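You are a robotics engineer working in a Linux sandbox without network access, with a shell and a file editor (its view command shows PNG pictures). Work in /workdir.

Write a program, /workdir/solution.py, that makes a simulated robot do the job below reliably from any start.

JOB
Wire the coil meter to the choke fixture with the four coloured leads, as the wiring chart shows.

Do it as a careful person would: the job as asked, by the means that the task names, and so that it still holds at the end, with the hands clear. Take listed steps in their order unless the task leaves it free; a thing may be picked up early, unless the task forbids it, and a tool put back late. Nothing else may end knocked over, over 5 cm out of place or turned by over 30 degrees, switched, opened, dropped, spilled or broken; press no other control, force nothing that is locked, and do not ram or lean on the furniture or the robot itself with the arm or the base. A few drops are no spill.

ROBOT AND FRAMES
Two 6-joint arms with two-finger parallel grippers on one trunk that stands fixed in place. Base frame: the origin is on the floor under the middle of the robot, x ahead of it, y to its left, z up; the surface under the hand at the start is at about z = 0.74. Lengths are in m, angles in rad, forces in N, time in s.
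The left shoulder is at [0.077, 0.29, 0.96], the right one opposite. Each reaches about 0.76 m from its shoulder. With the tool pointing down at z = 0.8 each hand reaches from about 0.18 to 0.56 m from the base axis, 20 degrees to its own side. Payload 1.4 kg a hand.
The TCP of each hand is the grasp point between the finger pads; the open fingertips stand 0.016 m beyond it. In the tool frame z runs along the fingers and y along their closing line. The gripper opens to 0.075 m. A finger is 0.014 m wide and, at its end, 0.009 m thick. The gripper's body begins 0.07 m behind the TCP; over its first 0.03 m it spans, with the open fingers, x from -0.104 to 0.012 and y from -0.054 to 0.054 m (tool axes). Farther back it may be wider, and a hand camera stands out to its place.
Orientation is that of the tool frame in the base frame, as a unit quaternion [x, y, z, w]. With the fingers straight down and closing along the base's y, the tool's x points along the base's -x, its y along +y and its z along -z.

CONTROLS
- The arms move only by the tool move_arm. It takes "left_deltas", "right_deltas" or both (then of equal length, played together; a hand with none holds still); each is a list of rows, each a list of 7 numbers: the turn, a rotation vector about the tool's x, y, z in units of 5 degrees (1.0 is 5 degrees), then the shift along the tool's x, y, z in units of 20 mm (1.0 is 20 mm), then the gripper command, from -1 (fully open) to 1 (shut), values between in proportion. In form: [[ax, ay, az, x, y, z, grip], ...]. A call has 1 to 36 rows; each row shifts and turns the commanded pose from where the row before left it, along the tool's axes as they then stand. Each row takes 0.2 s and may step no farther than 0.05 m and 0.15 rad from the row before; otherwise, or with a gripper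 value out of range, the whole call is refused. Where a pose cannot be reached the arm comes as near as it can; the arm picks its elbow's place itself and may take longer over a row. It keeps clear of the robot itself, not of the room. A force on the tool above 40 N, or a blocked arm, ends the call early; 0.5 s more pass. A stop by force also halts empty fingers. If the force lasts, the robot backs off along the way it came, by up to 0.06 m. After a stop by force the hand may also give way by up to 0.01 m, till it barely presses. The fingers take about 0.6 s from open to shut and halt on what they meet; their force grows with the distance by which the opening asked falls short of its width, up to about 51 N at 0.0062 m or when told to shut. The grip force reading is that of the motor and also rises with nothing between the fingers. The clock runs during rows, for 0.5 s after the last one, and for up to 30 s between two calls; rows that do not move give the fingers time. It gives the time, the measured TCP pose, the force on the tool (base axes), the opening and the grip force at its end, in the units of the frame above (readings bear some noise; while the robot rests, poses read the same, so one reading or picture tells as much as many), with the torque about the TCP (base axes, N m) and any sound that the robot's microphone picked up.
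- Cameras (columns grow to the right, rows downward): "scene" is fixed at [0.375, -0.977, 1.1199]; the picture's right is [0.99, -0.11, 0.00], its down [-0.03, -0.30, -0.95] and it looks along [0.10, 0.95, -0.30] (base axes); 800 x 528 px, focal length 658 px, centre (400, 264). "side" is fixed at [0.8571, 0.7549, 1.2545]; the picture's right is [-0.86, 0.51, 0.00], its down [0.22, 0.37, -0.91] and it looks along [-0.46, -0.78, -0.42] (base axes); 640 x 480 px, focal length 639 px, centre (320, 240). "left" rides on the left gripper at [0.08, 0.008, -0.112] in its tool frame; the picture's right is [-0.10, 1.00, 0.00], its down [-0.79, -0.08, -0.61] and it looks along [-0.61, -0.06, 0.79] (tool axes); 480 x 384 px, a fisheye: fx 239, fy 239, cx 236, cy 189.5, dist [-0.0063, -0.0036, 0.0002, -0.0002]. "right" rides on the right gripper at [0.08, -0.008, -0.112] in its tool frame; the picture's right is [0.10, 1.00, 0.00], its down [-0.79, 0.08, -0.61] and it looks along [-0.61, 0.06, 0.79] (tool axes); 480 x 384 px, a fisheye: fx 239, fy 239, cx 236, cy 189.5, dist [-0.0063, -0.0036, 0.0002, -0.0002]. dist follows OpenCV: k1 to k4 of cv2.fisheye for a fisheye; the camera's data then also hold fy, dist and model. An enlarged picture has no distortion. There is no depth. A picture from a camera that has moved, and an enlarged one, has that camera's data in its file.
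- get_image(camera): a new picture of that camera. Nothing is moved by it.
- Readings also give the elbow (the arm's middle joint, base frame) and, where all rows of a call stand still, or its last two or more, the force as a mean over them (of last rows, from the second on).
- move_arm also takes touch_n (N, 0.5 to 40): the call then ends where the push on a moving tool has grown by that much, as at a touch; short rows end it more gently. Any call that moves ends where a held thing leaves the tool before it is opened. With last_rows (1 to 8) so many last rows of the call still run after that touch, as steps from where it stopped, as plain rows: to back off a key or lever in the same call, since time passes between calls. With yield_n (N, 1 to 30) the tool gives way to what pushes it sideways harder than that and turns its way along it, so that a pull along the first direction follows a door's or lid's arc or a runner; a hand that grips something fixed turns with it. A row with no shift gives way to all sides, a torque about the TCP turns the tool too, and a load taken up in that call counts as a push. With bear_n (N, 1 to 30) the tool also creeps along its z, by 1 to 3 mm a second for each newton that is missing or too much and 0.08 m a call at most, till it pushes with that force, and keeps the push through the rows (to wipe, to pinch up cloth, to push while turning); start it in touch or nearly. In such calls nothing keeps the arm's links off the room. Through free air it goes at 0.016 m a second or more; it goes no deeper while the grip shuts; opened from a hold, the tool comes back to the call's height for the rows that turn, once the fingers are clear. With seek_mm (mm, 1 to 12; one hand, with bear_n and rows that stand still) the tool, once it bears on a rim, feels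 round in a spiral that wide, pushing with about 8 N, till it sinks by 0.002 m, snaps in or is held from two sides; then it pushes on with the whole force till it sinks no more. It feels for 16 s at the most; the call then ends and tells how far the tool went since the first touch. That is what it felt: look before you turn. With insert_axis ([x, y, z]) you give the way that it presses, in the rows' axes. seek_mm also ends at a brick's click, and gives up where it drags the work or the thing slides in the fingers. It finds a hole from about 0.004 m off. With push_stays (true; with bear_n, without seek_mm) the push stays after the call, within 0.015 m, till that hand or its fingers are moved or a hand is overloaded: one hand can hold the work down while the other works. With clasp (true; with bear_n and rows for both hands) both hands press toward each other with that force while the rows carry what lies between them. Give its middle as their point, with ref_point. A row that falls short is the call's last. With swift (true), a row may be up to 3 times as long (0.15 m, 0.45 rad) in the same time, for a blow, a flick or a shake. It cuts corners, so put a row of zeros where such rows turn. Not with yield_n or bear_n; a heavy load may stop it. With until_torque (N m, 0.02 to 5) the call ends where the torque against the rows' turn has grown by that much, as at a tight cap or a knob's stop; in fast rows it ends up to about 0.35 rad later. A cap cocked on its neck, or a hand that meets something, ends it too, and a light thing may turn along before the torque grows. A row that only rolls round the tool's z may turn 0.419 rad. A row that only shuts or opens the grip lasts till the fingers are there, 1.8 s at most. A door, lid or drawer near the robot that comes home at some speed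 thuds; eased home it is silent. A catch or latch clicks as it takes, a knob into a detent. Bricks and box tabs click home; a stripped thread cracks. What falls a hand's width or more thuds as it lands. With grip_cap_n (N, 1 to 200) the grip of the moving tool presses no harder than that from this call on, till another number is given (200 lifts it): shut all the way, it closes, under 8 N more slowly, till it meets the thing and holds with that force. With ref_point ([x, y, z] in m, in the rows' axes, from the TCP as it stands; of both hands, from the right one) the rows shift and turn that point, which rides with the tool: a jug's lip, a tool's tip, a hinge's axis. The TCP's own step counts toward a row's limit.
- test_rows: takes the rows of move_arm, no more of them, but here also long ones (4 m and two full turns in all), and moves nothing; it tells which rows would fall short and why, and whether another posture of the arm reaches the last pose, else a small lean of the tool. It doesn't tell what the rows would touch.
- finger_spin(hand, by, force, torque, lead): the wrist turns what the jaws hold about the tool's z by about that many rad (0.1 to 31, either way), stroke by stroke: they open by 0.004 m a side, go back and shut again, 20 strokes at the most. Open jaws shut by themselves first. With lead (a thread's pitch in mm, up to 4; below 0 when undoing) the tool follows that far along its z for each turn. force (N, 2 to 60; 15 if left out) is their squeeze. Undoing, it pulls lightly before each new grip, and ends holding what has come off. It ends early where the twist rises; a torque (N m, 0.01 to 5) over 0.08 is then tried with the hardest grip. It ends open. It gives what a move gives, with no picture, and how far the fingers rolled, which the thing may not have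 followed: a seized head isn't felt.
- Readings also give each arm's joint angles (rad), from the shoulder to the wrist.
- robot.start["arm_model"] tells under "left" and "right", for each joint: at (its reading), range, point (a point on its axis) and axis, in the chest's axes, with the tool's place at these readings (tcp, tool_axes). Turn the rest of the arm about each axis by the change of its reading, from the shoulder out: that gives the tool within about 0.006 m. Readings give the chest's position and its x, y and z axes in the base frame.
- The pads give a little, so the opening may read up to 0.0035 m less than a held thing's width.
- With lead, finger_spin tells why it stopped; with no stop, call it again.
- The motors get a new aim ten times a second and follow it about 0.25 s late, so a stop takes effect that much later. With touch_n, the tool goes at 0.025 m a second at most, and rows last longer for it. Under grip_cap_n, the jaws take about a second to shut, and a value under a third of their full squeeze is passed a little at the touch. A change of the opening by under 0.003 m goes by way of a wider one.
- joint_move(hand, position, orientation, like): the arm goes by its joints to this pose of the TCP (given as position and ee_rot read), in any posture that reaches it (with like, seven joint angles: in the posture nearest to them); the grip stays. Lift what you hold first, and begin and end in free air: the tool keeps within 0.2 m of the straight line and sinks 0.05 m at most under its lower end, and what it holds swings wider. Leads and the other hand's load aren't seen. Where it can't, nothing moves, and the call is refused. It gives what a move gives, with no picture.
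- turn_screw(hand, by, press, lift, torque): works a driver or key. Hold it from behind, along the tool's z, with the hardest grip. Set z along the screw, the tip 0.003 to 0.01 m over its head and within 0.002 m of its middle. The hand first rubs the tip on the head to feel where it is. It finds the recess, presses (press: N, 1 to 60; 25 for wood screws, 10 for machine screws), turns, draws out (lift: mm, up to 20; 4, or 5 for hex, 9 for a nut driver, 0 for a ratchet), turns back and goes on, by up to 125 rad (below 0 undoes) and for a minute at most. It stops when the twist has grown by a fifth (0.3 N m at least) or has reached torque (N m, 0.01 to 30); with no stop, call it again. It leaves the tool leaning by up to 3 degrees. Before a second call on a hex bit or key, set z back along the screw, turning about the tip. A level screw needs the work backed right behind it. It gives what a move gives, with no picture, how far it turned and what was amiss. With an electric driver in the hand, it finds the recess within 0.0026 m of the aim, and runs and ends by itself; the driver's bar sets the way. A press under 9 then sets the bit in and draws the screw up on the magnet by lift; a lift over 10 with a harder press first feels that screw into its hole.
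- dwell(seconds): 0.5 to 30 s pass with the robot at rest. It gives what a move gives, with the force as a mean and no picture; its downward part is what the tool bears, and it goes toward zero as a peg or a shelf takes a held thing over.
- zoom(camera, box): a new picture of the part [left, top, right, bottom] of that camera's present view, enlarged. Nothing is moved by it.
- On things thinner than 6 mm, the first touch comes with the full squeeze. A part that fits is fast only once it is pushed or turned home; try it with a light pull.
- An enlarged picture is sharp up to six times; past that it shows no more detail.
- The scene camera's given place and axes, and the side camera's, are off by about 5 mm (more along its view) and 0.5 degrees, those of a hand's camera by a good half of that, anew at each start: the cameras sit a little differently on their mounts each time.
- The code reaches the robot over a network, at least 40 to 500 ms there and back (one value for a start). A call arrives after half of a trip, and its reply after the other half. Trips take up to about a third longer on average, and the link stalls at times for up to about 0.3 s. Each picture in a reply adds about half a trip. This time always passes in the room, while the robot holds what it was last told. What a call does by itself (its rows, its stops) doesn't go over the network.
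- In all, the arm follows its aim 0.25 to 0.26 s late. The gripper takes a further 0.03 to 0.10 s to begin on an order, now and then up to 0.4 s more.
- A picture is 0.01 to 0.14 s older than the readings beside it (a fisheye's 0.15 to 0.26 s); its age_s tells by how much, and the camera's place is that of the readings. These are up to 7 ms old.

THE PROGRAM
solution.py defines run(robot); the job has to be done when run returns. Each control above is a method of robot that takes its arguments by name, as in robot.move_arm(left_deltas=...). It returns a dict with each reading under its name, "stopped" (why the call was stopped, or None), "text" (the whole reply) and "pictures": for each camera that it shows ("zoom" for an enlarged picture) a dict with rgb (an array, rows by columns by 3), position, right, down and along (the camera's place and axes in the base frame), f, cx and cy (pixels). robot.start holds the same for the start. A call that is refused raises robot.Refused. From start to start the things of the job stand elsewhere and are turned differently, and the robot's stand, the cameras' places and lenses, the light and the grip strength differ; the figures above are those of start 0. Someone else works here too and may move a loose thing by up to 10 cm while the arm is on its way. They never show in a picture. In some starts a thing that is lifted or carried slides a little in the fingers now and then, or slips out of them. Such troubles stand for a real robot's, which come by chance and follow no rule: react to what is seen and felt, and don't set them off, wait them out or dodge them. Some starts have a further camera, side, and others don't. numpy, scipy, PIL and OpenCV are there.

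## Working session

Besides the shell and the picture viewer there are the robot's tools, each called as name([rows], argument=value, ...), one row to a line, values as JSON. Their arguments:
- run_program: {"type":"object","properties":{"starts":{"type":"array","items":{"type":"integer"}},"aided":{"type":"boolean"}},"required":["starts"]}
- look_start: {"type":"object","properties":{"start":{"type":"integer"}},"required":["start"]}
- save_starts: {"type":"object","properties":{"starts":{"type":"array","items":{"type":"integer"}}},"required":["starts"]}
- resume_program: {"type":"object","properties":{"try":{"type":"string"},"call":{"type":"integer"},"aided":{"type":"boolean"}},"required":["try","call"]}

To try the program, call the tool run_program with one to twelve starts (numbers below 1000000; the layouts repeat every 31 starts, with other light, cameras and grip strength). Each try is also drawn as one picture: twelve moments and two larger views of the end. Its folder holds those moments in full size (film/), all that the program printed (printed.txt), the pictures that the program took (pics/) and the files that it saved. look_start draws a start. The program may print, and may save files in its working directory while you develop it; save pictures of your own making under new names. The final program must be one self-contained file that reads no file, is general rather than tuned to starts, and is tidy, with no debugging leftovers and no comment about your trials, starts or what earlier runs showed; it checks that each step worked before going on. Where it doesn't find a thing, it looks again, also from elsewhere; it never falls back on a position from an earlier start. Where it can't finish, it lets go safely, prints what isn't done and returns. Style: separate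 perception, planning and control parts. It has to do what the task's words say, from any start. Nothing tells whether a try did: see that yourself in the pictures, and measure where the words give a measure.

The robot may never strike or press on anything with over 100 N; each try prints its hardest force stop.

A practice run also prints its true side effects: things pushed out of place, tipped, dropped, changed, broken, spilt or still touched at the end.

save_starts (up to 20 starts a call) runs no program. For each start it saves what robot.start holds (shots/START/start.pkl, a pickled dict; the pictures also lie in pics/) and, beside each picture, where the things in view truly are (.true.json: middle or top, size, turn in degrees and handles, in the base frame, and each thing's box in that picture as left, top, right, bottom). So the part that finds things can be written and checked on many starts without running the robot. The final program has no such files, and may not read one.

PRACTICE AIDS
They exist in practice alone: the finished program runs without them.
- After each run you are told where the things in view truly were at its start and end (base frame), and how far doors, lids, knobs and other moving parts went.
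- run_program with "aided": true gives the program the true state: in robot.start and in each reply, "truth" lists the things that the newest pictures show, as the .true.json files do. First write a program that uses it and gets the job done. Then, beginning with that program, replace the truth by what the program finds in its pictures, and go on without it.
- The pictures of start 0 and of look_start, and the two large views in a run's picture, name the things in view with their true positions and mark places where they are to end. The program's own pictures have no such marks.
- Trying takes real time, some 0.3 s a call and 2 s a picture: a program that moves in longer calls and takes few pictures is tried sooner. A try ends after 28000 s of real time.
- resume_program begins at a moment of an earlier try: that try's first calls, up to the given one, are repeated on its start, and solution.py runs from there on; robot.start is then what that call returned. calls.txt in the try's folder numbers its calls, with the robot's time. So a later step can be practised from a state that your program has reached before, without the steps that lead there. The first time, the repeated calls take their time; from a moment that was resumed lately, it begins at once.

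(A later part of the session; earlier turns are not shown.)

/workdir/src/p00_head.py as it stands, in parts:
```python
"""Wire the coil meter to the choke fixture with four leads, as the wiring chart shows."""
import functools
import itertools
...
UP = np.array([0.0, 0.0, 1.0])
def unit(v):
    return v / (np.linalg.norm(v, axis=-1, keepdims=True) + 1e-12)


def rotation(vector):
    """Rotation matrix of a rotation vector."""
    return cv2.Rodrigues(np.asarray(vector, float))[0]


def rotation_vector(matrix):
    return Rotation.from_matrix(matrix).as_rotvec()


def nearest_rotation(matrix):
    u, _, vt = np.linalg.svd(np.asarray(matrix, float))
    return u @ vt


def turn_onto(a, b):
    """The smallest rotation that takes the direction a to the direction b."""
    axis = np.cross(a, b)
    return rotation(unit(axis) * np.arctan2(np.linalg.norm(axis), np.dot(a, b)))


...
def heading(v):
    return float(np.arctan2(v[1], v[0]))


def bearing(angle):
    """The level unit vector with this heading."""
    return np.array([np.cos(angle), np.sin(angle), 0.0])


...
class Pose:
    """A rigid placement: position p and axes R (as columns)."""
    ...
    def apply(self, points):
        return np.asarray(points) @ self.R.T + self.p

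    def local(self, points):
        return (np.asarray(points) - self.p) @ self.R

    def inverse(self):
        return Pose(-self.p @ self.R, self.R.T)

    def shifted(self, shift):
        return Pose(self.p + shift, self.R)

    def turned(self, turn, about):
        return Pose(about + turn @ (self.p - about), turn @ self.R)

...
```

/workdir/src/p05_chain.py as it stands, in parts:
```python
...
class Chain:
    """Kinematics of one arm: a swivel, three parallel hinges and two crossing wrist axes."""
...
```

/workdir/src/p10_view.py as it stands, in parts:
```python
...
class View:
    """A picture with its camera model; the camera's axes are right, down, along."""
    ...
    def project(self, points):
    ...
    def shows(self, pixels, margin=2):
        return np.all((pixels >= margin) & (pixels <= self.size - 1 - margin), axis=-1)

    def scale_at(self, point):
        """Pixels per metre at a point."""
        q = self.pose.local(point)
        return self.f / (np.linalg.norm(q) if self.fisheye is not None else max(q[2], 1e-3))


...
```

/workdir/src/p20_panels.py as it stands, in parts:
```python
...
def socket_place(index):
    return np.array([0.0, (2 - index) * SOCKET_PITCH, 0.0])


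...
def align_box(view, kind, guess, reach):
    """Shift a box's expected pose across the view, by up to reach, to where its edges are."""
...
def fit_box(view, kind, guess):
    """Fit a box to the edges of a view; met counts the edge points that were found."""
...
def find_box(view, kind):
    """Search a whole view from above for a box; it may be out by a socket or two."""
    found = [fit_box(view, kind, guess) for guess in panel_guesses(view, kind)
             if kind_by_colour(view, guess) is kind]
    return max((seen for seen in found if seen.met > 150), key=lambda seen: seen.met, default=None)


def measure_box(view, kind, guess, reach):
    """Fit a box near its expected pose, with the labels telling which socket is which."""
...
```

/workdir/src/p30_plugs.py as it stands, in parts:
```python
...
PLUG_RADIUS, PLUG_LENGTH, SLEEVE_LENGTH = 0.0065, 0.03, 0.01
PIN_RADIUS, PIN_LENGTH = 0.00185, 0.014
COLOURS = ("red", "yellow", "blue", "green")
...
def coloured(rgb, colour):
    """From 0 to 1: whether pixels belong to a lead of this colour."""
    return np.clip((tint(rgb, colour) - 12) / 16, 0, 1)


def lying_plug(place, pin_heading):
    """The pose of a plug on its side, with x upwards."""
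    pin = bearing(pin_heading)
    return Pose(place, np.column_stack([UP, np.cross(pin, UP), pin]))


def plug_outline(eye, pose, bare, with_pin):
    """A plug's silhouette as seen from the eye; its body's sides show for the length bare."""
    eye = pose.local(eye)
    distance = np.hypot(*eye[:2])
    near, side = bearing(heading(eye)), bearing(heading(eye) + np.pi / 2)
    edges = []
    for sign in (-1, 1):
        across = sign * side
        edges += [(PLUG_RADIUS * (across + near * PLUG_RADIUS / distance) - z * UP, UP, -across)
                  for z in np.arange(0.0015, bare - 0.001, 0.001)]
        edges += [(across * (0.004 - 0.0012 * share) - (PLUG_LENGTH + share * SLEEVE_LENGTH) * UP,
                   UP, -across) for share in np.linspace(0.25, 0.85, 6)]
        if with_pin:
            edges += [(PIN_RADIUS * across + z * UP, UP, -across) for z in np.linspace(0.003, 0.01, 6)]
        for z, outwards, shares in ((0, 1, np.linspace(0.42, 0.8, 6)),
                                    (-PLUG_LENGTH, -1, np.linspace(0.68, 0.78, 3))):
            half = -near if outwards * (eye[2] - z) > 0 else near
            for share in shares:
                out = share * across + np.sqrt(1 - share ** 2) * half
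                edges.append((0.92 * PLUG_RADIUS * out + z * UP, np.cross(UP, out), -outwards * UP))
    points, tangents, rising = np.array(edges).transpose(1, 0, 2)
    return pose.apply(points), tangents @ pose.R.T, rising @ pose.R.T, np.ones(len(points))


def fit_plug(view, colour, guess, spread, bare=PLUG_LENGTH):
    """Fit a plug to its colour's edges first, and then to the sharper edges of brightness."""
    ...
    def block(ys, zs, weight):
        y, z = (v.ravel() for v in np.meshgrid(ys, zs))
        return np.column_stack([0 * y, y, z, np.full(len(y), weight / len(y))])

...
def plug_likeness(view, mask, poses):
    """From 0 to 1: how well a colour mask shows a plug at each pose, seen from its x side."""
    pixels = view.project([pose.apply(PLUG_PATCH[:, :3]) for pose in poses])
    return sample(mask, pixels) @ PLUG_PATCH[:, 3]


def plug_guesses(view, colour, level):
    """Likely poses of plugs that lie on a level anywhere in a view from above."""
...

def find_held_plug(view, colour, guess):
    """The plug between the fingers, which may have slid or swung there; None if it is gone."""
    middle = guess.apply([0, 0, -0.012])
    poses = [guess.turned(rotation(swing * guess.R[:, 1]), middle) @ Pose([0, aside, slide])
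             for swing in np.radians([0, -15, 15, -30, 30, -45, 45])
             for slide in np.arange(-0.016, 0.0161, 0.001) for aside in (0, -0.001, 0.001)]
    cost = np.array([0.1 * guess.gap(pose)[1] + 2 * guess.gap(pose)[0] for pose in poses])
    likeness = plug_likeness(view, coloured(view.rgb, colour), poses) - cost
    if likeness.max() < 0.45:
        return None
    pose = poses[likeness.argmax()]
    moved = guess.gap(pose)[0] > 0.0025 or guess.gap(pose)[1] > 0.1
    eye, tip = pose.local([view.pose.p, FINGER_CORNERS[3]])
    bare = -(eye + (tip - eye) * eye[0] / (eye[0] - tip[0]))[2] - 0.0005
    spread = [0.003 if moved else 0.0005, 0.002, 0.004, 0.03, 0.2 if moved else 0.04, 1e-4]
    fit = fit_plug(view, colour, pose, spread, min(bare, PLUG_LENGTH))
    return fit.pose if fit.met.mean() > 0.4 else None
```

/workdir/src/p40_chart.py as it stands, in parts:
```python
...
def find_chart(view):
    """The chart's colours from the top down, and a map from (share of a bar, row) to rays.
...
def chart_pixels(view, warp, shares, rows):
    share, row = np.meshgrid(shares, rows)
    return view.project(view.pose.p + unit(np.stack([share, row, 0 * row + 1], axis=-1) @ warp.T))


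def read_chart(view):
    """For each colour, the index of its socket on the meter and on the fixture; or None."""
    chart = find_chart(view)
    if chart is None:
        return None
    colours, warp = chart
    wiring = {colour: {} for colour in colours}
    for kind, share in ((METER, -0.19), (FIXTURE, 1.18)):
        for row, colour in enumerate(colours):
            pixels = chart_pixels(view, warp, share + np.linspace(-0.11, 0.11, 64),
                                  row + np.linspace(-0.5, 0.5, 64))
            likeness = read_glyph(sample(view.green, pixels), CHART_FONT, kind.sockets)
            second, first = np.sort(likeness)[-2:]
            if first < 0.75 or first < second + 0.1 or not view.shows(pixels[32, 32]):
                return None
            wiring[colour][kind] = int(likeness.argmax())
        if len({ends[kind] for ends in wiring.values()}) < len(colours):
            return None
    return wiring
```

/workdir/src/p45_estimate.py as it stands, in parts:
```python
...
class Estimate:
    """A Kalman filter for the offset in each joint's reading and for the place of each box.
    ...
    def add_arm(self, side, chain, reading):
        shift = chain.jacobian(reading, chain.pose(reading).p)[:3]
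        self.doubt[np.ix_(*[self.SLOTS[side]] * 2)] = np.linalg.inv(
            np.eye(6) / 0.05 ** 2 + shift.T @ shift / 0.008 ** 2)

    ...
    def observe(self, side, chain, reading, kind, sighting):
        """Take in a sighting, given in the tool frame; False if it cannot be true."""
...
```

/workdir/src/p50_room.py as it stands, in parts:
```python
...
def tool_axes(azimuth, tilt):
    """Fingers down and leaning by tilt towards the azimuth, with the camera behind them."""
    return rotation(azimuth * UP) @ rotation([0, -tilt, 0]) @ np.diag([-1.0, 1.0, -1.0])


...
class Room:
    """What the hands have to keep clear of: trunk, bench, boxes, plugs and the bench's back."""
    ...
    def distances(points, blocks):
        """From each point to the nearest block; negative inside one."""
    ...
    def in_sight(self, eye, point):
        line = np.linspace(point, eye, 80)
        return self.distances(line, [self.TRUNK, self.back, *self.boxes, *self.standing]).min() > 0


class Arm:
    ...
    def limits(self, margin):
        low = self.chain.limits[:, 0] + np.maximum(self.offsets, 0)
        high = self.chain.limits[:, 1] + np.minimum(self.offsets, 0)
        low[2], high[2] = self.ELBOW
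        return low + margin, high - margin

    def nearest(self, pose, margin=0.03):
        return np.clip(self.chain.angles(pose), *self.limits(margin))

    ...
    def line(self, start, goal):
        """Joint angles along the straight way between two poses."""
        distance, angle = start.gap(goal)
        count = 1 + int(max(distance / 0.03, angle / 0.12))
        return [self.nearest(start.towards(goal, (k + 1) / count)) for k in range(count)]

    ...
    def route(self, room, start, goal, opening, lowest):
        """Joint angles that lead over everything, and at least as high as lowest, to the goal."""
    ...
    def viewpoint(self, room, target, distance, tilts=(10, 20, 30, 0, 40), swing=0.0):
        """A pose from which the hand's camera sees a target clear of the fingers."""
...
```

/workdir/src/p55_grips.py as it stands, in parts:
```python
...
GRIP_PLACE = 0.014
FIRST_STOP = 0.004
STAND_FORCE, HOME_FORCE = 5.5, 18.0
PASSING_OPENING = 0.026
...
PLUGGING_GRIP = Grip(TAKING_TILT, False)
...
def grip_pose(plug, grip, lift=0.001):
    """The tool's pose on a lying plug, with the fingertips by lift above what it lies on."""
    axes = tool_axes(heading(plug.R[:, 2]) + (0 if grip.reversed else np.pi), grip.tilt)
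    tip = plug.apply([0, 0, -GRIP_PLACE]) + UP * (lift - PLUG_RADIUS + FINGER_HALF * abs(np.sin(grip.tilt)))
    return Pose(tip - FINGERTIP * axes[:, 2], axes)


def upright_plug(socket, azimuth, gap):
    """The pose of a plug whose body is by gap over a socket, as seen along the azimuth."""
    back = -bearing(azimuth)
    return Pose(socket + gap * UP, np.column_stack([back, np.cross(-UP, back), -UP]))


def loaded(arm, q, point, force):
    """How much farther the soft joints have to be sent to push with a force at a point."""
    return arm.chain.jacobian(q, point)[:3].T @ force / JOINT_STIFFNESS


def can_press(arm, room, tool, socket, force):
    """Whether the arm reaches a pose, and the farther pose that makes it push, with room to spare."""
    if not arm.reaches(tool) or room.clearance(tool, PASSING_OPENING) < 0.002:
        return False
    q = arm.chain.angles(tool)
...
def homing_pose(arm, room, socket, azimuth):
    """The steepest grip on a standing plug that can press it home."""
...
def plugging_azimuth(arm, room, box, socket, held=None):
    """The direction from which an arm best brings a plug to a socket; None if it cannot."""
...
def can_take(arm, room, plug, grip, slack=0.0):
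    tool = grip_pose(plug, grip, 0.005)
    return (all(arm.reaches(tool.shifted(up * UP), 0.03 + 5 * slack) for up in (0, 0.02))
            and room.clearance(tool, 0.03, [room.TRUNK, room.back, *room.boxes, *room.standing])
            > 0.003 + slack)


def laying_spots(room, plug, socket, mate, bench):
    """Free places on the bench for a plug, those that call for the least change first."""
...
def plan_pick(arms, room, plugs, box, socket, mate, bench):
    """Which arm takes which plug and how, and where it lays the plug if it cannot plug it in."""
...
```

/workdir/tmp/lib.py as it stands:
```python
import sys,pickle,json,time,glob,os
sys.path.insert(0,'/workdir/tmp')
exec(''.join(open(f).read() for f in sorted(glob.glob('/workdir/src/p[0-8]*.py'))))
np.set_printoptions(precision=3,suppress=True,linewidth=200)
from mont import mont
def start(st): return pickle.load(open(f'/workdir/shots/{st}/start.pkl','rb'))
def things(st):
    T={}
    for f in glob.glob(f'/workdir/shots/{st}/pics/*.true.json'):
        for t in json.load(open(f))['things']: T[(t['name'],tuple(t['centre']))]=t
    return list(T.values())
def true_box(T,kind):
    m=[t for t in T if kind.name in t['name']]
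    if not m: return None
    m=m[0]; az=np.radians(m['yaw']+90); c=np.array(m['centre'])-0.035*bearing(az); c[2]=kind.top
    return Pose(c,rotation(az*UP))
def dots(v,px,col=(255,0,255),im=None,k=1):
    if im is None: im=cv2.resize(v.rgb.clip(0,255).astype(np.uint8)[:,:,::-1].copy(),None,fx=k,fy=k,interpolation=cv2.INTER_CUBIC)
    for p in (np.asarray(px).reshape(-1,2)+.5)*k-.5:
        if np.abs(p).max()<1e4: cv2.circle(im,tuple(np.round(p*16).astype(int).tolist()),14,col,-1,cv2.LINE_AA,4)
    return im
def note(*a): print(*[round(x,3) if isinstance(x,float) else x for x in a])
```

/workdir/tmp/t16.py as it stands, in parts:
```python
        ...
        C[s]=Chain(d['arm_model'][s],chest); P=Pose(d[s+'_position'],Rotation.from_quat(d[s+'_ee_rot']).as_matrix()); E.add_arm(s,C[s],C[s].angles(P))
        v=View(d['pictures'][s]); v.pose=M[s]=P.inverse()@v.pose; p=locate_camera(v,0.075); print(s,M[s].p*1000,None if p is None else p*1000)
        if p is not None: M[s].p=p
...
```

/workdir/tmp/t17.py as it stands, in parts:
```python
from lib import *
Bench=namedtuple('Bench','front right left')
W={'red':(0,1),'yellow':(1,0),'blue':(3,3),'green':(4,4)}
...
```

```bash
cd /workdir/src; cat > p60_hand.py <<'E'


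# ======================================================================
# Control: one hand
# ======================================================================

class Hand(Arm):
    """An arm with its gripper and camera; it makes up for the sag and friction of its joints."""

    PLAY = 1e-3 * np.array([2, 3, 3, 4, 3, 3])
    WIDE = 0.075

    def __init__(self, robot, side, estimate):
        start = robot.start
        chest = Pose(start["chest position"], nearest_rotation(np.transpose(start["chest axes"])))
        super().__init__(side, Chain(start["arm_model"][side], chest), estimate)
        self.robot = robot
        self.read(start)
        estimate.add_arm(side, self.chain, self.reading)
        self.aim, self.sag, self.sense = self.reading, np.zeros(6), np.zeros(6)
        self.opening = self.WIDE
        self.lens = View(start["pictures"][side])
        self.mount = self.pose.inverse() @ self.lens.pose

    def read(self, reply):
        axes = Rotation.from_quat(reply[self.side + "_ee_rot"]).as_matrix()
        self.reading = self.chain.angles(Pose(reply[self.side + "_position"], axes))
        self.width = reply[self.side + "_grip_width"]

    @property
    def angles(self):
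        return self.reading + self.offsets

    @property
    def pose(self):
        return self.chain.pose(self.angles)

    @property
    def holds_plug(self):
        return self.opening == 0 and 1.3 * PLUG_RADIUS < self.width < 2.1 * PLUG_RADIUS

    def look(self, point=None, span=None):
        """A picture from this hand, or an enlarged one of the span around a point."""
        self.lens.pose = self.pose @ self.mount
        if point is None:
            picture = self.robot.get_image(camera=self.side)["pictures"][self.side]
        else:
            picture = enlarged(self.robot, self.side, self.lens, self.lens.project(point),
                               span * self.lens.scale_at(point))
        view = View(picture)
        view.pose = self.lens.pose
        record(self, view)  # DEV
        return view

    def in_tool_frame(self, view):
        view = copy.copy(view)
        view.pose = self.mount
        return view

    def rows(self, aims, pace):
        """Rows that lead the commanded pose through these joint angles, easing in and out."""
        way = [self.aim]
        for aim in aims:
            way += list(np.linspace(way[-1], aim, 2 + int(np.abs(aim - way[-1]).max() / 0.1))[1:])
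        poses = [self.chain.pose(q) for q in way]
        effort = np.cumsum([0] + [max(np.divide(a.gap(b), (0.04, 0.12))) / pace + 1e-6
                                  for a, b in itertools.pairwise(poses)])
        steps = np.array([0.35])
        while steps.sum() < effort[-1]:
            ramp = 0.35 * np.arange(1, len(steps) + 2)
            steps = np.minimum(np.minimum(ramp, ramp[::-1]), 1)
        marks = np.cumsum(steps) / steps.sum() * effort[-1]
        stations = np.transpose([np.interp(marks, effort, joint) for joint in np.transpose(way)])
        poses = [poses[0]] + [self.chain.pose(q) for q in stations]
        return [self.row(a.inverse() @ b) for a, b in itertools.pairwise(poses)]

    def row(self, step=Pose(np.zeros(3))):
        return [*map(float, np.degrees(rotation_vector(step.R)) / 5), *map(float, step.p / 0.02),
                float(1 - 2 * self.opening / self.WIDE)]

    def play(self, rows):
        """Play rows; False if they were cut short, which also resets the commanded pose."""
        for first in range(0, len(rows), 36):
            reply = self.robot.move_arm(**{self.side + "_deltas": rows[first:first + 36]})
            self.read(reply)
            note("play", self.side, len(rows), self.pose.p, "lag", (self.aim - self.reading) * 1e3, "F", reply[self.side + "_force"], "w", self.width, odd(reply))  # DEV
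            if reply["stopped"] or "out of reach" in reply["text"]:
                self.aim = self.reading + self.sag
                return False
        return True

    def aims(self, path):
        """What to command for a path of true joint angles."""
        aims = []
        for before, q in itertools.pairwise([self.angles, *path]):
            self.sense = np.where(np.abs(q - before) > 0.0012, np.sign(q - before), self.sense)
            aims.append(q - self.offsets + self.sag + self.PLAY * self.sense)
        return aims

    def send(self, *legs, pace=1.0):
        """Play lists of commanded joint angles, with a short rest after each."""
        rows = []
        for leg in legs:
            leg = np.clip(leg, self.chain.limits[:, 0] + 0.005, self.chain.limits[:, 1] - 0.005)
            rows += self.rows(leg, pace) + [self.row()]
            self.aim = leg[-1]
        return self.play(rows)

    def follow(self, path, pace=1.0):
        """Move through free air, and learn from it how far the joints sag here."""
        arrived = self.send(self.aims(path), pace=pace)
        self.sag = np.clip(self.aim - self.reading - self.PLAY * self.sense, -0.08, 0.08)
        return arrived

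    def glide(self, *goals, pace=0.6):
        """Move in straight lines through some poses."""
        return self.follow([q for a, b in itertools.pairwise([self.pose, *goals])
                            for q in self.line(a, b)], pace)

    def press(self, point, stages, rest):
        """Push a point down in stages of (depth, force), then ease off at the depth rest."""
        poses = [self.pose.shifted(-depth * UP) for depth, _ in stages]
        path = [self.nearest(pose, 0) for pose in poses]
        pushing = [aim + loaded(self, q, point - depth * UP, -force * UP)
                   for aim, q, (depth, force) in zip(self.aims(path), path, stages)]
        eased = self.aims([self.nearest(self.pose.shifted(-rest * UP), 0)])
        return self.send(pushing, pushing[-1:], eased, pace=0.25)

    def set_opening(self, opening):
        self.opening = opening
        self.play([self.row()])


def enlarged(robot, camera, lens, middle, size):
    """The picture of a square of a camera's view, kept within that view."""
    size = int(np.clip(size, 80, min(lens.size) - 2))
    left, top = (int(v) for v in np.clip(middle - size / 2, 0, lens.size - size))
    return robot.zoom(camera=camera, box=[left, top, left + size, top + size])["pictures"]["zoom"]
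E
sed -i 's/^import functools/import copy\nimport functools/' p00_head.py
python - <<'E'
s=open('p30_plugs.py').read()
a=s.index('def find_held_plug')
s=s[:a]+'''def track_plug(view, colour, expected, reach):
    """A lying plug within reach of where it is expected, measured closely; or None."""
    def unlikeness(guess):
        distance, angle = expected.gap(guess[1])
        return distance / reach + 0.15 * angle - guess[0]

    guesses = [guess for guess in plug_guesses(view, colour, expected.p[2] - PLUG_RADIUS)
               if np.linalg.norm(middle_of(guess[1]) - middle_of(expected)) < reach]
    for _, guess in sorted(guesses, key=unlikeness)[:2]:
        fit = fit_plug(view, colour, guess, [0.003, 0.003, 0.004, 0.12, 0.03, 1e-4])
        note("track", colour, fit.met.mean(), (fit.pose.p - expected.p) * 1e3, fit.pose.p, heading(fit.pose.R[:, 2]) * 57.3, fit.pose.R[2, 2] * 57.3)  # DEV
        if fit.met.mean() > 0.5:
            return lying_plug(fit.pose.p, heading(fit.pose.R[:, 2]))
    return None


def standing_gap(view, colour, socket):
    """How far the body of the plug in a socket is above the panel; None if there is none."""
    azimuth = heading(socket - view.pose.p)
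    poses = [upright_plug(socket, azimuth, gap) for gap in np.arange(-0.002, 0.0141, 0.001)]
    likeness = plug_likeness(view, coloured(view.rgb, colour), poses)
    if likeness.max() < 0.45:
        return None
    fit = fit_plug(view, colour, poses[likeness.argmax()], [0.0004, 0.0015, 0.004, 0.03, 0.01, 1e-4])
    note("gap", colour, likeness.max(), likeness.argmax() - 2, fit.met.mean(), (fit.pose.p - socket) * 1e3)  # DEV
    return fit.pose.p[2] - socket[2] if fit.met.mean() > 0.4 else None


'''+s[a:]
s=s.replace('''def plug_outline(''','''def upright_plug(socket, azimuth, gap):
    """The pose of a plug whose body is by gap over a socket, with x against the azimuth."""
    back = -bearing(azimuth)
    return Pose(socket + gap * UP, np.column_stack([back, np.cross(-UP, back), -UP]))


def middle_of(plug):
    return plug.apply([0, 0, -PLUG_LENGTH / 2])


def tip_of(plug):
    return plug.apply([0, 0, PIN_LENGTH])


def plug_outline(''')
s=s.replace("    return fit.pose if fit.met.mean() > 0.4 else None\n","    note(\"held\", likeness.max(), moved, fit.met.mean(), guess.local(fit.pose.p) * 1e3, rotation_vector(guess.R.T @ fit.pose.R) * 57.3)  # DEV\n    return fit.pose if fit.met.mean() > 0.4 else None\n")
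open('p30_plugs.py','w').write(s)
s=open('p55_grips.py').read()
a=s.index('def upright_plug'); b=s.index('def loaded')
open('p55_grips.py','w').write(s[:a]+s[b:])
s=open('p40_chart.py').read()
s=s.replace('''def read_chart(view):''','''def chart_extent(view):
    """The middle and the size of the chart's table in a picture, in pixels; or None."""
    chart = find_chart(view)
    if chart is None:
        return None
    corners = chart_pixels(view, chart[1], [-0.45, 1.45], [-0.9, 3.9]).reshape(-1, 2)
    return (corners.min(axis=0) + corners.max(axis=0)) / 2, np.ptp(corners, axis=0).max()


def read_chart(view):''')
open('p40_chart.py','w').write(s)
E
cat > p70_job.py <<'E'


# ======================================================================
# Control: the job
# ======================================================================

Bench = namedtuple("Bench", "front right left")


class CannotFinish(Exception):
    """Something that the job needs was not found."""


class Cell:
    """What is known about the bench, and the moves and looks that keep it up to date."""

    def __init__(self, robot):
        self.robot = robot
        self.estimate = Estimate()
        self.hands = [Hand(robot, side, self.estimate) for side in ("left", "right")]
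        self.unparked = set(self.hands)
        self.wiring = self.bench = None
        self.lying = {colour: [] for colour in COLOURS}
        self.standing = {}

    def socket(self, colour, kind, box=None):
        return (box or self.estimate.box(kind)).apply(socket_place(self.wiring[colour][kind]))

    def room(self, without=None):
        return Room({kind: self.estimate.box(kind) for kind in self.estimate.found},
                    [upright_plug(self.socket(*end), 0, 0) for end in self.standing if end != without],
                    [plug for plugs in self.lying.values() for plug in plugs])

    def hands_near(self, point):
        return sorted(self.hands, key=lambda hand: np.linalg.norm(hand.chain.points[0] - point))

    def travel(self, hand, goal, *onward):
        """Bring a hand to a pose over all that is in the way, with the other hand parked."""
        for other in self.unparked - {hand}:
            self.park(other)
        self.unparked.add(hand)
        return self.cross(hand, goal, *onward)

    def cross(self, hand, goal, *onward):
        for _ in range(2):
            far = np.linalg.norm((goal.p - hand.pose.p)[:2]) > 0.16
            path = hand.route(self.room(), hand.pose, goal, max(hand.opening, hand.width),
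                              BENCH + (0.15 if far else 0.03))
            path += [q for a, b in itertools.pairwise([goal, *onward]) for q in hand.line(a, b)]
            if hand.follow(path, 0.8 if hand.holds_plug else 1.0):
                return True
        return False

    def park(self, hand):
        shoulder = hand.chain.points[0]
        outward = np.sign(shoulder[1]) * np.radians(50)
        place = shoulder * [1, 1, 0] + 0.26 * bearing(outward) + (BENCH + 0.25) * UP
        self.cross(hand, Pose(place, tool_axes(outward, 0.15)))
        self.unparked.discard(hand)

    def go_to_see(self, hand, target, distance, **wishes):
        pose = hand.viewpoint(self.room(), np.array(target), distance, **wishes)
        note("go_to_see", hand.side, target, pose and pose.p)  # DEV
        return pose is not None and self.travel(hand, pose)

    def take_in(self, hand, kind, sighting):
        """Learn from a sighting of a box; gives that box's pose as seen, or None."""
        if sighting is None or sighting.met < 100:
            note("no sighting", kind.name, sighting and sighting.met)  # DEV
            return None
        seen = hand.pose.inverse() @ sighting.pose
        if not self.estimate.observe(hand.side, hand.chain, hand.reading, kind,
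                                     sighting._replace(pose=seen)):
            return None
        return hand.pose @ seen

    def measure(self, hand, kind):
        """Measure a box from where a hand is; if it is not where expected, search the view."""
        def closely(guess):
            view = hand.look(guess.p, 0.25)
            return self.take_in(hand, kind, measure_box(view, kind, guess, 0.04)) is not None

        if kind in self.estimate.found and closely(self.estimate.box(kind)):
            return True
        rough = find_box(hand.look(), kind)
        return rough is not None and closely(rough.pose)

    def locate_box(self, kind, hands):
        """Look for a box, where it was last seen first and then all over the bench."""
        places = [self.estimate.box(kind).p] if kind in self.estimate.found else []
        places += [(x, y, kind.top) for x in (0.45, 0.55, 0.35) for y in (0, 0.2, -0.2)]
        for place, hand in itertools.product(places, hands):
            if self.go_to_see(hand, place, 0.28, tilts=(25, 35, 15)) and self.measure(hand, kind):
                return
        raise CannotFinish(f"the {kind.name} was not found")

    def locate_camera(self, hand):
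        place = locate_camera(hand.in_tool_frame(hand.look(hand.pose.p, 0.16)), hand.width)
        note("camera", hand.side, hand.mount.p * 1e3, place is not None and place * 1e3)  # DEV
        if place is not None:
            hand.mount.p = place
        return place is not None

    def chart_views(self):
        """Pictures that may show the chart: from the fixed cameras, then from the hands."""
        def with_closer(camera, view):
            yield view
            extent = chart_extent(view)
            if extent is not None:
                closer = View(enlarged(self.robot, camera, view, *extent))
                closer.pose = view.pose
                yield closer

        for camera in ("scene", "side"):
            if camera in self.robot.start["pictures"]:
                yield from with_closer(camera, View(self.robot.start["pictures"][camera]))
        behind = self.estimate.box(FIXTURE).p * [0, 1, 0] + [self.estimate.box(METER).p[0] + 0.27, 0, 0]
        for aside, distance in itertools.product((-0.08, 0.12, -0.28, 0.32), (0.48, 0.56)):
            target = behind + [0, aside, BENCH + 0.12]
            hand = self.hands_near(target)[0]
            if self.go_to_see(hand, target, distance, tilts=(52, 45, 60)):
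                yield from with_closer(hand.side, hand.look())

    def notice_plugs(self, view, colours):
        """Note the loose plugs that a wide view shows; gives those of the last colour."""
        room, found = self.room(), []
        for colour in colours:
            loose = 2 - sum((colour, kind) in self.standing for kind in KINDS)
            found = loose_plugs(view, colour, room)[:loose]
            others = [old for old in self.lying[colour]
                      if all(np.linalg.norm(old.p - new.p) > 0.02 for new in found)]
            self.lying[colour] = (found + others)[:loose]
            note("noticed", colour, [(plug.p, heading(plug.R[:, 2]) * 57.3) for plug in found])  # DEV
        return found

    def side_places(self):
        """Where to look for leads: beside and between the boxes, nearer and farther."""
        middle = np.mean([self.estimate.box(kind).p for kind in KINDS], axis=0) * [1, 1, 0]
        return [middle + [x, y, BENCH] for x in (-0.08, -0.17, 0.03) for y in (0.38, -0.38, 0)]

    def locate_plugs(self, colour):
        """The loose plugs of a lead, looked for where last seen first and then all over."""
        places = [(middle_of(plug), 0.22) for plug in self.lying[colour]]
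        places += [(place, 0.33) for place in self.side_places()]
        for place, distance in places:
            for hand in self.hands_near(place):
                if self.go_to_see(hand, place, distance):
                    rough = self.notice_plugs(hand.look(), sorted(COLOURS, key=colour.__eq__))
                    plugs = self.measure_plugs(hand, colour, rough)
                    if plugs:
                        return plugs
                    break
        return []

    def measure_plugs(self, hand, colour, rough):
        plugs, view = [], None
        for guess in rough:
            if view is None or not view.shows(view.project(middle_of(guess)), 90):
                view = hand.look(middle_of(guess), 0.15)
            plug = track_plug(view, colour, guess, 0.012)
            self.lying[colour].remove(guess)
            if plug is not None:
                plugs.append(plug)
        self.lying[colour] = plugs + self.lying[colour]
        return plugs

    def survey(self):
        """Find the boxes, calibrate both hands on them, read the chart and find the leads."""
        for hand, kind in zip(self.hands, KINDS):
            hand.camera_located = self.locate_camera(hand)
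            self.measure(hand, kind)
        self.unparked.clear()
        for kind in KINDS:
            if kind not in self.estimate.found:
                self.unparked.update(self.hands)
                self.locate_box(kind, self.hands)
        meter = self.estimate.box(METER).p
        self.bench = Bench(meter[0] - 0.215, meter[1] - 0.55, meter[1] + 0.4)
        self.unparked.update(self.hands)
        for hand, place, kinds in zip(self.hands, self.side_places(), (KINDS[::-1], KINDS)):
            for kind in kinds:
                if self.go_to_see(hand, self.estimate.box(kind).p, 0.24, tilts=(30, 40, 20)):
                    self.measure(hand, kind)
            if self.go_to_see(hand, place, 0.34):
                self.notice_plugs(hand.look(), COLOURS)
                self.locate_camera(hand)
        self.wiring = next(filter(None, map(read_chart, self.chart_views())), None)
        if self.wiring is None:
            raise CannotFinish("the wiring chart could not be read")
        note("wiring", {c: [k.sockets[i] for k, i in e.items()] for c, e in self.wiring.items()})  # DEV


class Wiring:
    """The steps of the job."""

    def __init__(self, cell):
        self.cell = cell

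    def take(self, pick, colour):
        """Grip a lying plug, guided by the camera; gives its pose in the hand, or None."""
        cell, hand, plug = self.cell, pick.arm, pick.plug
        room = cell.room()
        others = [block for block in room.lying if block.pose is not plug]
        beside = room.distances(plug.apply([[0, 0, -0.008], [0, 0, -0.028]]), others).min()
        hand.opening = float(np.clip(beside + 0.004, 0.018, 0.03))
        lift = 0.0005 if plug.p[2] < BENCH + 0.02 else 0.002
        cell.lying[colour].remove(plug)
        if not cell.travel(hand, grip_pose(plug, pick.grip, 0.045)):
            return None
        for _ in range(9):
            seen = track_plug(hand.look(middle_of(plug), 0.075), colour, plug, 0.018)
            if seen is None or not can_take(hand, room, seen, pick.grip, -0.002):
                break
            plug = seen
            goal, pose = grip_pose(plug, pick.grip, lift), hand.pose
            along, aside, above = plug.local(pose.p)[::-1] - plug.local(goal.p)[::-1]
            note("take", along * 1e3, aside * 1e3, above * 1e3, pose.gap(goal)[1] * 57.3)  # DEV
            lined_up = abs(aside) < 0.35 * (hand.opening - 2 * PLUG_RADIUS) and pose.gap(goal)[1] < 0.07
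            if lined_up and abs(aside) < 0.0025 and abs(along) < 0.003 and above < 0.002:
                held = pose.inverse() @ plug
                hand.set_opening(0)
                if hand.holds_plug:
                    return centred(held)
                hand.set_opening(0.026)
                break
            hand.glide(goal if lined_up and above < 0.026 else goal.shifted(0.017 * UP))
        cell.lying[colour].insert(0, plug)
        hand.glide(hand.pose.shifted(0.03 * UP))
        return None

    def lay_down(self, hand, colour, held, spot):
        """Lay a held plug on a spot, coming from behind so that its cable trails."""
        tool = spot @ held.inverse()
        self.cell.travel(hand, tool.shifted(0.035 * UP - 0.012 * spot.R[:, 2]), tool.shifted(0.008 * UP))
        if hand.holds_plug:
            hand.glide(tool)
        hand.set_opening(0.024)
        hand.glide(hand.pose.shifted(0.03 * UP))
        self.cell.lying[colour].insert(0, spot)

    def put_back(self, hand, colour, kind, held):
        """Lay down a plug that could not be plugged in."""
        cell, room = self.cell, self.cell.room()
        hand.glide(hand.pose.shifted(0.03 * UP))
        near = lying_plug(hand.pose.p, np.pi)
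        spots = laying_spots(room, near, hand.pose.p, self.mate(colour, kind), cell.bench)
        spot = next((s for s in spots if can_take(hand, room, s, PLUGGING_GRIP, 0.005)), None)
        if spot is not None and hand.holds_plug:
            self.lay_down(hand, colour, held, spot)
        else:
            hand.set_opening(PASSING_OPENING)

    def mate(self, colour, kind):
        """Where the other end of a lead is plugged in, if it is."""
        other = next(other for other in KINDS if other is not kind)
        return self.cell.socket(colour, other) if (colour, other) in self.cell.standing else None

    def look_at_socket(self, hand, colour, kind, by_labels=False):
        """A close view of a socket, and where that socket is in it (None if the box is not there)."""
        cell = self.cell
        box, socket = cell.estimate.box(kind), cell.socket(colour, kind)
        plate = socket + box.R @ [BOX_FRONT, 0, -kind.plate]
        view = hand.look(0.42 * (plate + hand.pose.p) + 0.16 * box.p, 0.15)
        sighting = (measure_box(view, kind, box, 0.03) if by_labels
                    else fit_box(view, kind, align_box(view, kind, box, 0.008)))
        box = cell.take_in(hand, kind, sighting)
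        view.pose = hand.pose @ hand.mount
        return view, None if box is None else cell.socket(colour, kind, box)

    def stand(self, hand, colour, kind, held):
        """Push a held plug into its socket until it stands there; gives the azimuth, or None."""
        cell = self.cell
        for _ in range(2):
            azimuth = plugging_azimuth(hand, cell.room(), cell.estimate.box(kind),
                                       cell.socket(colour, kind), held)
            if azimuth is None:
                return None
            over = upright_plug(cell.socket(colour, kind), azimuth, PIN_LENGTH + 0.04)
            if not cell.travel(hand, over @ held.inverse()) or not hand.holds_plug:
                return None
            view, socket = self.look_at_socket(hand, colour, kind, by_labels=True)
            if socket is not None:
                break
            cell.locate_box(kind, [hand])
        else:
            return None
        leads = iter((-0.001, -0.005, 0.003, -0.009, 0.007))
        lead, pressed = next(leads), False
        for _ in range(24):
            held = self.check_held(hand, view, colour, held)
            if held is None or socket is None:
                return None
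            tip = tip_of(hand.pose @ held)
            height = tip[2] - socket[2]
            miss = np.linalg.norm((tip - socket - lead * bearing(azimuth))[:2])
            note("stand", colour, kind.name, "tip", (tip - socket) @ rotation(azimuth * UP) * 1e3, "lean", (hand.pose @ held).R[:2, 2] * 57.3, truth(colour))  # DEV
            if height < -0.007:
                return azimuth
            if pressed and height > -0.003:
                lead, pressed = next(leads, None), False
                if lead is None:
                    return None
                hand.glide(hand.pose.shifted(0.005 * UP))
            elif height < -0.003 or (height < 0.006 and miss < 0.0013):
                depth = height + PIN_LENGTH - FIRST_STOP
                stages = [(height + 0.002, 0), (height + 0.005, 1.5), (depth, 3.5), (depth + 0.002, STAND_FORCE)]
                hand.press(tip, [stage for stage in stages if stage[0] > 0], depth)
                pressed = True
            else:
                gap = PIN_LENGTH + (0.012 if height > 0.025 else 0.003)
                hand.glide(upright_plug(socket + lead * bearing(azimuth), azimuth, gap) @ held.inverse())
            view, socket = self.look_at_socket(hand, colour, kind)
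        return None

    def check_held(self, hand, view, colour, held):
        """The held plug's pose as it is now; None if it is gone or no longer fit to plug in."""
        seen = find_held_plug(hand.in_tool_frame(view), colour, held) if hand.holds_plug else None
        if seen is None:
            return None
        shift, swing = held.gap(seen)
        if shift < 0.003 and swing < 0.1:
            return Pose(held.apply(held.local(seen.p) * [0, 1, 1]), held.R)
        return seen if swing < 0.15 else None

    def press_home(self, hand, colour, kind, azimuth):
        """Grip a standing plug steeply and press it until it snaps in; gives its gap or None."""
        cell, end = self.cell, (colour, kind)
        socket, forces = cell.socket(*end), iter((HOME_FORCE, 1.3 * HOME_FORCE, 1.6 * HOME_FORCE))
        gap, moves = FIRST_STOP, 0
        while moves < 8:
            goal = homing_pose(hand, cell.room(end), socket, azimuth)
            if goal is None:
                break
            miss = goal.local(hand.pose.p)
            note("home", colour, kind.name, gap * 1e3, miss * 1e3, truth(colour))  # DEV
            if moves == 0 or abs(miss[1]) > 0.0015 or np.linalg.norm(miss) > 0.004:
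                hand.glide(goal)
                moves += 1
            else:
                force = next(forces, None)
                if force is None:
                    break
                hand.set_opening(0)
                if hand.holds_plug:
                    hand.press(socket, [(0.5 * gap, 0.5 * force), (gap, force)], gap)
                hand.set_opening(PASSING_OPENING)
            view, socket = self.look_at_socket(hand, colour, kind)
            gap = None if socket is None else standing_gap(view, colour, socket)
            if gap is None or gap < SEATED_GAP:
                break
        hand.glide(hand.pose.shifted(0.015 * UP - 0.035 * bearing(azimuth)))
        return gap

    def connect(self, colour, kind):
        """Plug a loose end of a lead into its socket on a box."""
        cell = self.cell
        for _ in range(8):
            plugs = cell.locate_plugs(colour)
            pick = plan_pick(cell.hands, cell.room(), plugs, cell.estimate.box(kind),
                             cell.socket(colour, kind), self.mate(colour, kind), cell.bench)
            note("PICK", colour, kind.name, pick and (pick.arm.side, pick.plug.p, pick.grip, pick.spot and (pick.spot.p, heading(pick.spot.R[:, 2]) * 57.3)), truth(colour))  # DEV
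            if pick is None:
                return
            hand, held = pick.arm, self.take(pick, colour)
            if held is None:
                continue
            if pick.spot is not None:
                self.lay_down(hand, colour, held, pick.spot)
                continue
            azimuth = self.stand(hand, colour, kind, held)
            if azimuth is None:
                self.put_back(hand, colour, kind, held)
                continue
            hand.set_opening(PASSING_OPENING)
            gap = self.press_home(hand, colour, kind, azimuth)
            note("DONE", colour, kind.name, gap, truth(colour))  # DEV
            if gap is not None:
                cell.standing[colour, kind] = gap
                return

    def order(self):
        """The ends to plug in: outer leads first, and each lead into the nearer box first."""
        cell = self.cell
        middle = np.mean([cell.estimate.box(kind).p[1] for kind in KINDS])
        side = {colour: np.mean([plug.p[1] for plug in cell.lying[colour]] or [middle])
                for colour in COLOURS}
        return [(colour, kind) for colour in sorted(COLOURS, key=lambda c: -abs(side[c] - middle))
                for kind in sorted(KINDS, key=lambda k: abs(cell.estimate.box(k).p[1] - side[colour]))]


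def run(robot):
    robot = Recorder(robot)  # DEV
    cell = Cell(robot)
    try:
        cell.survey()
        wiring = Wiring(cell)
        for colour, kind in wiring.order():
            wiring.connect(colour, kind)
    except CannotFinish as trouble:
        print("Not done:", trouble)
    for hand in list(cell.unparked):
        cell.park(hand)
    print("gaps", {(c, k.name): round(g * 1e3, 1) for (c, k), g in cell.standing.items()}, "cpu", time.process_time())  # DEV
E
cat >> p55_grips.py <<'E'


def centred(held):
    """A plug's pose in the hand once the closing fingers have squared it up between them."""
    pin = unit(held.R[:, 2] * [1, 0, 1])
    return held.turned(turn_onto(held.R[:, 2], pin), middle_of(held)).shifted([0, -middle_of(held)[1], 0])


def loose_plugs(view, colour, room):
    """Rough poses of the plugs that a wide view shows on the bench, best first."""
    return [plug for _, plug in plug_guesses(view, colour, BENCH)
            if room.in_sight(view.pose.p, middle_of(plug))]
E
sed -i 's/^FIRST_STOP = 0.004/FIRST_STOP, SEATED_GAP = 0.004, 0.0018/' p55_grips.py
cat > p90_dev.py <<'E'


import time, pickle, sys
np.set_printoptions(precision=3, suppress=True, linewidth=250)
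DEVSTATE = {"calls": 0, "truth": [], "log": None, "clock": 0}


def _short(x):
    if isinstance(x, (float, np.floating)):
        return f"{x:.3f}" if abs(x) < 2 else f"{x:.1f}"
    if isinstance(x, np.ndarray):
        return "[" + " ".join(f"{v:.3f}" if np.abs(x).max() < 1.3 else f"{v:.1f}" for v in x.ravel()) + "]"
    if isinstance(x, (list, tuple)):
        return "(" + " ".join(map(_short, x)) + ")"
    return str(x)


def note(*a):
    if DEVSTATE["log"] is None:
        DEVSTATE["log"] = open("log.txt", "w")
    print(f"#{DEVSTATE['calls']} {DEVSTATE['clock']:.0f}s", *map(_short, a), file=DEVSTATE["log"], flush=True)


def odd(reply):
    return [l for l in reply["text"].split("\n") if not l.startswith(("left_", "right_", "chest", "clock", "left joints", "right joints", "truth"))] or ""


def truth(colour):
    return [(np.array(t["centre"]), t.get("yaw"), t.get("tilt")) for t in DEVSTATE["truth"] if t["name"] == colour + " plug"]


def record(hand, view):
    with open("views.pkl", "ab") as f:
        pickle.dump(dict(call=DEVSTATE["calls"], side=hand.side, p=view.pose.p, R=view.pose.R, reading=hand.reading, state=hand.estimate.state.copy(),
                         mount=(hand.mount.p, hand.mount.R), width=hand.width, truth=DEVSTATE["truth"]), f)


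class Recorder:
    def __init__(self, robot):
        self._robot, self.start, self.Refused = robot, robot.start, robot.Refused

    def __getattr__(self, name):
        def call(**kw):
            reply = getattr(self._robot, name)(**kw)
            DEVSTATE["calls"] += 1
            DEVSTATE["clock"] = reply.get("clock", DEVSTATE["clock"])
            if reply.get("pictures") and "truth" in reply:
                DEVSTATE["truth"] = reply["truth"]
            return reply
        return call
E
cat > ../tmp/build.py <<'E'
import glob,sys,re
final='final' in sys.argv
s=''.join(open(f).read() for f in sorted(glob.glob('/workdir/src/p[0-8]*.py' if final else '/workdir/src/p*.py')))
if final: s=''.join(l for l in s.splitlines(True) if not l.rstrip().endswith('# DEV'))
compile(s,'solution.py','exec')
open('/workdir/solution.py','w').write(s); print(len(s.splitlines()),'lines')
E
python ../tmp/build.py; python -m pyflakes ../solution.py 2>&1 | head
```

```text
1759 lines
python3.13: No module named pyflakes
```

run_program(starts=[2,1], aided=true)

```text
start 2: the program ran to its end; ended at 1515 s after 1513 calls; force stops 0; side effects: none; picture: runs/012_start2/film.png
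truly, at the start (base frame, m): red lead middle [0.395, -0.214, 0.743]; red plug middle [0.262, -0.137, 0.746], turned -95.0 degrees; red plug middle [0.258, -0.181, 0.746], turned -95.0 degrees; yellow lead middle [0.459, 0.512, 0.743]; yellow plug middle [0.306, 0.493, 0.746], turned -75.0 degrees; yellow plug middle [0.318, 0.45, 0.746], turned -75.0 degrees; blue lead middle [0.415, 0.35, 0.743]; blue plug middle [0.262, 0.367, 0.746], turned -88.0 degrees; blue plug middle [0.263, 0.323, 0.746], turned -88.0 degrees; green lead middle [0.489, -0.43, 0.743]; green plug middle [0.345, -0.374, 0.746], turned -103.0 degrees; green plug middle [0.335, -0.417, 0.746], turned -103.0 degrees; choke fixture middle [0.395, -0.07, 0.771], turned -91.0 degrees; coil meter middle [0.438, 0.165, 0.794], turned -90.0 degrees
truly, at the end (base frame, m): red lead middle [0.395, -0.214, 0.743]; red plug middle [0.262, -0.137, 0.746], turned -95.0 degrees; red plug middle [0.258, -0.181, 0.746], turned -95.0 degrees; yellow lead middle [0.459, 0.512, 0.743]; yellow plug middle [0.306, 0.493, 0.746], turned -75.0 degrees; yellow plug middle [0.318, 0.45, 0.746], turned -75.0 degrees; blue lead middle [0.415, 0.35, 0.743]; blue plug middle [0.262, 0.367, 0.746], turned -88.0 degrees; blue plug middle [0.263, 0.323, 0.746], turned -88.0 degrees; green lead middle [0.489, -0.43, 0.743]; green plug middle [0.345, -0.374, 0.746], turned -103.0 degrees; green plug middle [0.335, -0.417, 0.746], turned -103.0 degrees; coil meter middle [0.438, 0.165, 0.794], turned -90.0 degrees
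gaps {} cpu 156.028970818

start 1: the program ran to its end; ended at 1193 s after 1395 calls; force stops 0; side effects: none; picture: runs/012_start1/film.png
truly, at the start (base frame, m): red lead middle [0.541, -0.327, 0.743]; red plug middle [0.385, -0.308, 0.746], turned -77.0 degrees; red plug middle [0.396, -0.351, 0.746], turned -77.0 degrees; yellow lead middle [0.566, 0.347, 0.743]; yellow plug middle [0.425, 0.413, 0.746], turned -101.0 degrees; yellow plug middle [0.417, 0.37, 0.746], turned -101.0 degrees; blue lead middle [0.551, 0.16, 0.743]; blue plug middle [0.429, 0.255, 0.746], turned -120.0 degrees; blue plug middle [0.408, 0.216, 0.746], turned -120.0 degrees; green lead middle [0.456, -0.467, 0.743]; green plug middle [0.305, -0.439, 0.746], turned -92.0 degrees; green plug middle [0.303, -0.483, 0.746], turned -92.0 degrees; coil meter middle [0.487, 0.065, 0.794], turned -90.0 degrees; choke fixture middle [0.429, -0.162, 0.771], turned -96.0 degrees
truly, at the end (base frame, m): red lead middle [0.54, -0.327, 0.743]; red plug middle [0.384, -0.308, 0.747], turned -76.0 degrees; red plug middle [0.396, -0.351, 0.746], turned -77.0 degrees; yellow lead middle [0.537, 0.327, 0.743]; yellow plug middle [0.425, 0.414, 0.747], turned -99.0 degrees; yellow plug middle [0.371, 0.351, 0.746], turned -103.0 degrees; blue lead middle [0.55, 0.16, 0.744]; blue plug middle [0.429, 0.255, 0.747], turned -120.0 degrees; blue plug middle [0.401, 0.203, 0.749], turned -101.0 degrees; green lead middle [0.456, -0.467, 0.743]; green plug middle [0.305, -0.439, 0.746], turned -92.0 degrees; green plug middle [0.303, -0.483, 0.746], turned -92.0 degrees; choke fixture middle [0.429, -0.162, 0.771], turned -96.0 degrees
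gaps {} cpu 150.13759936
```

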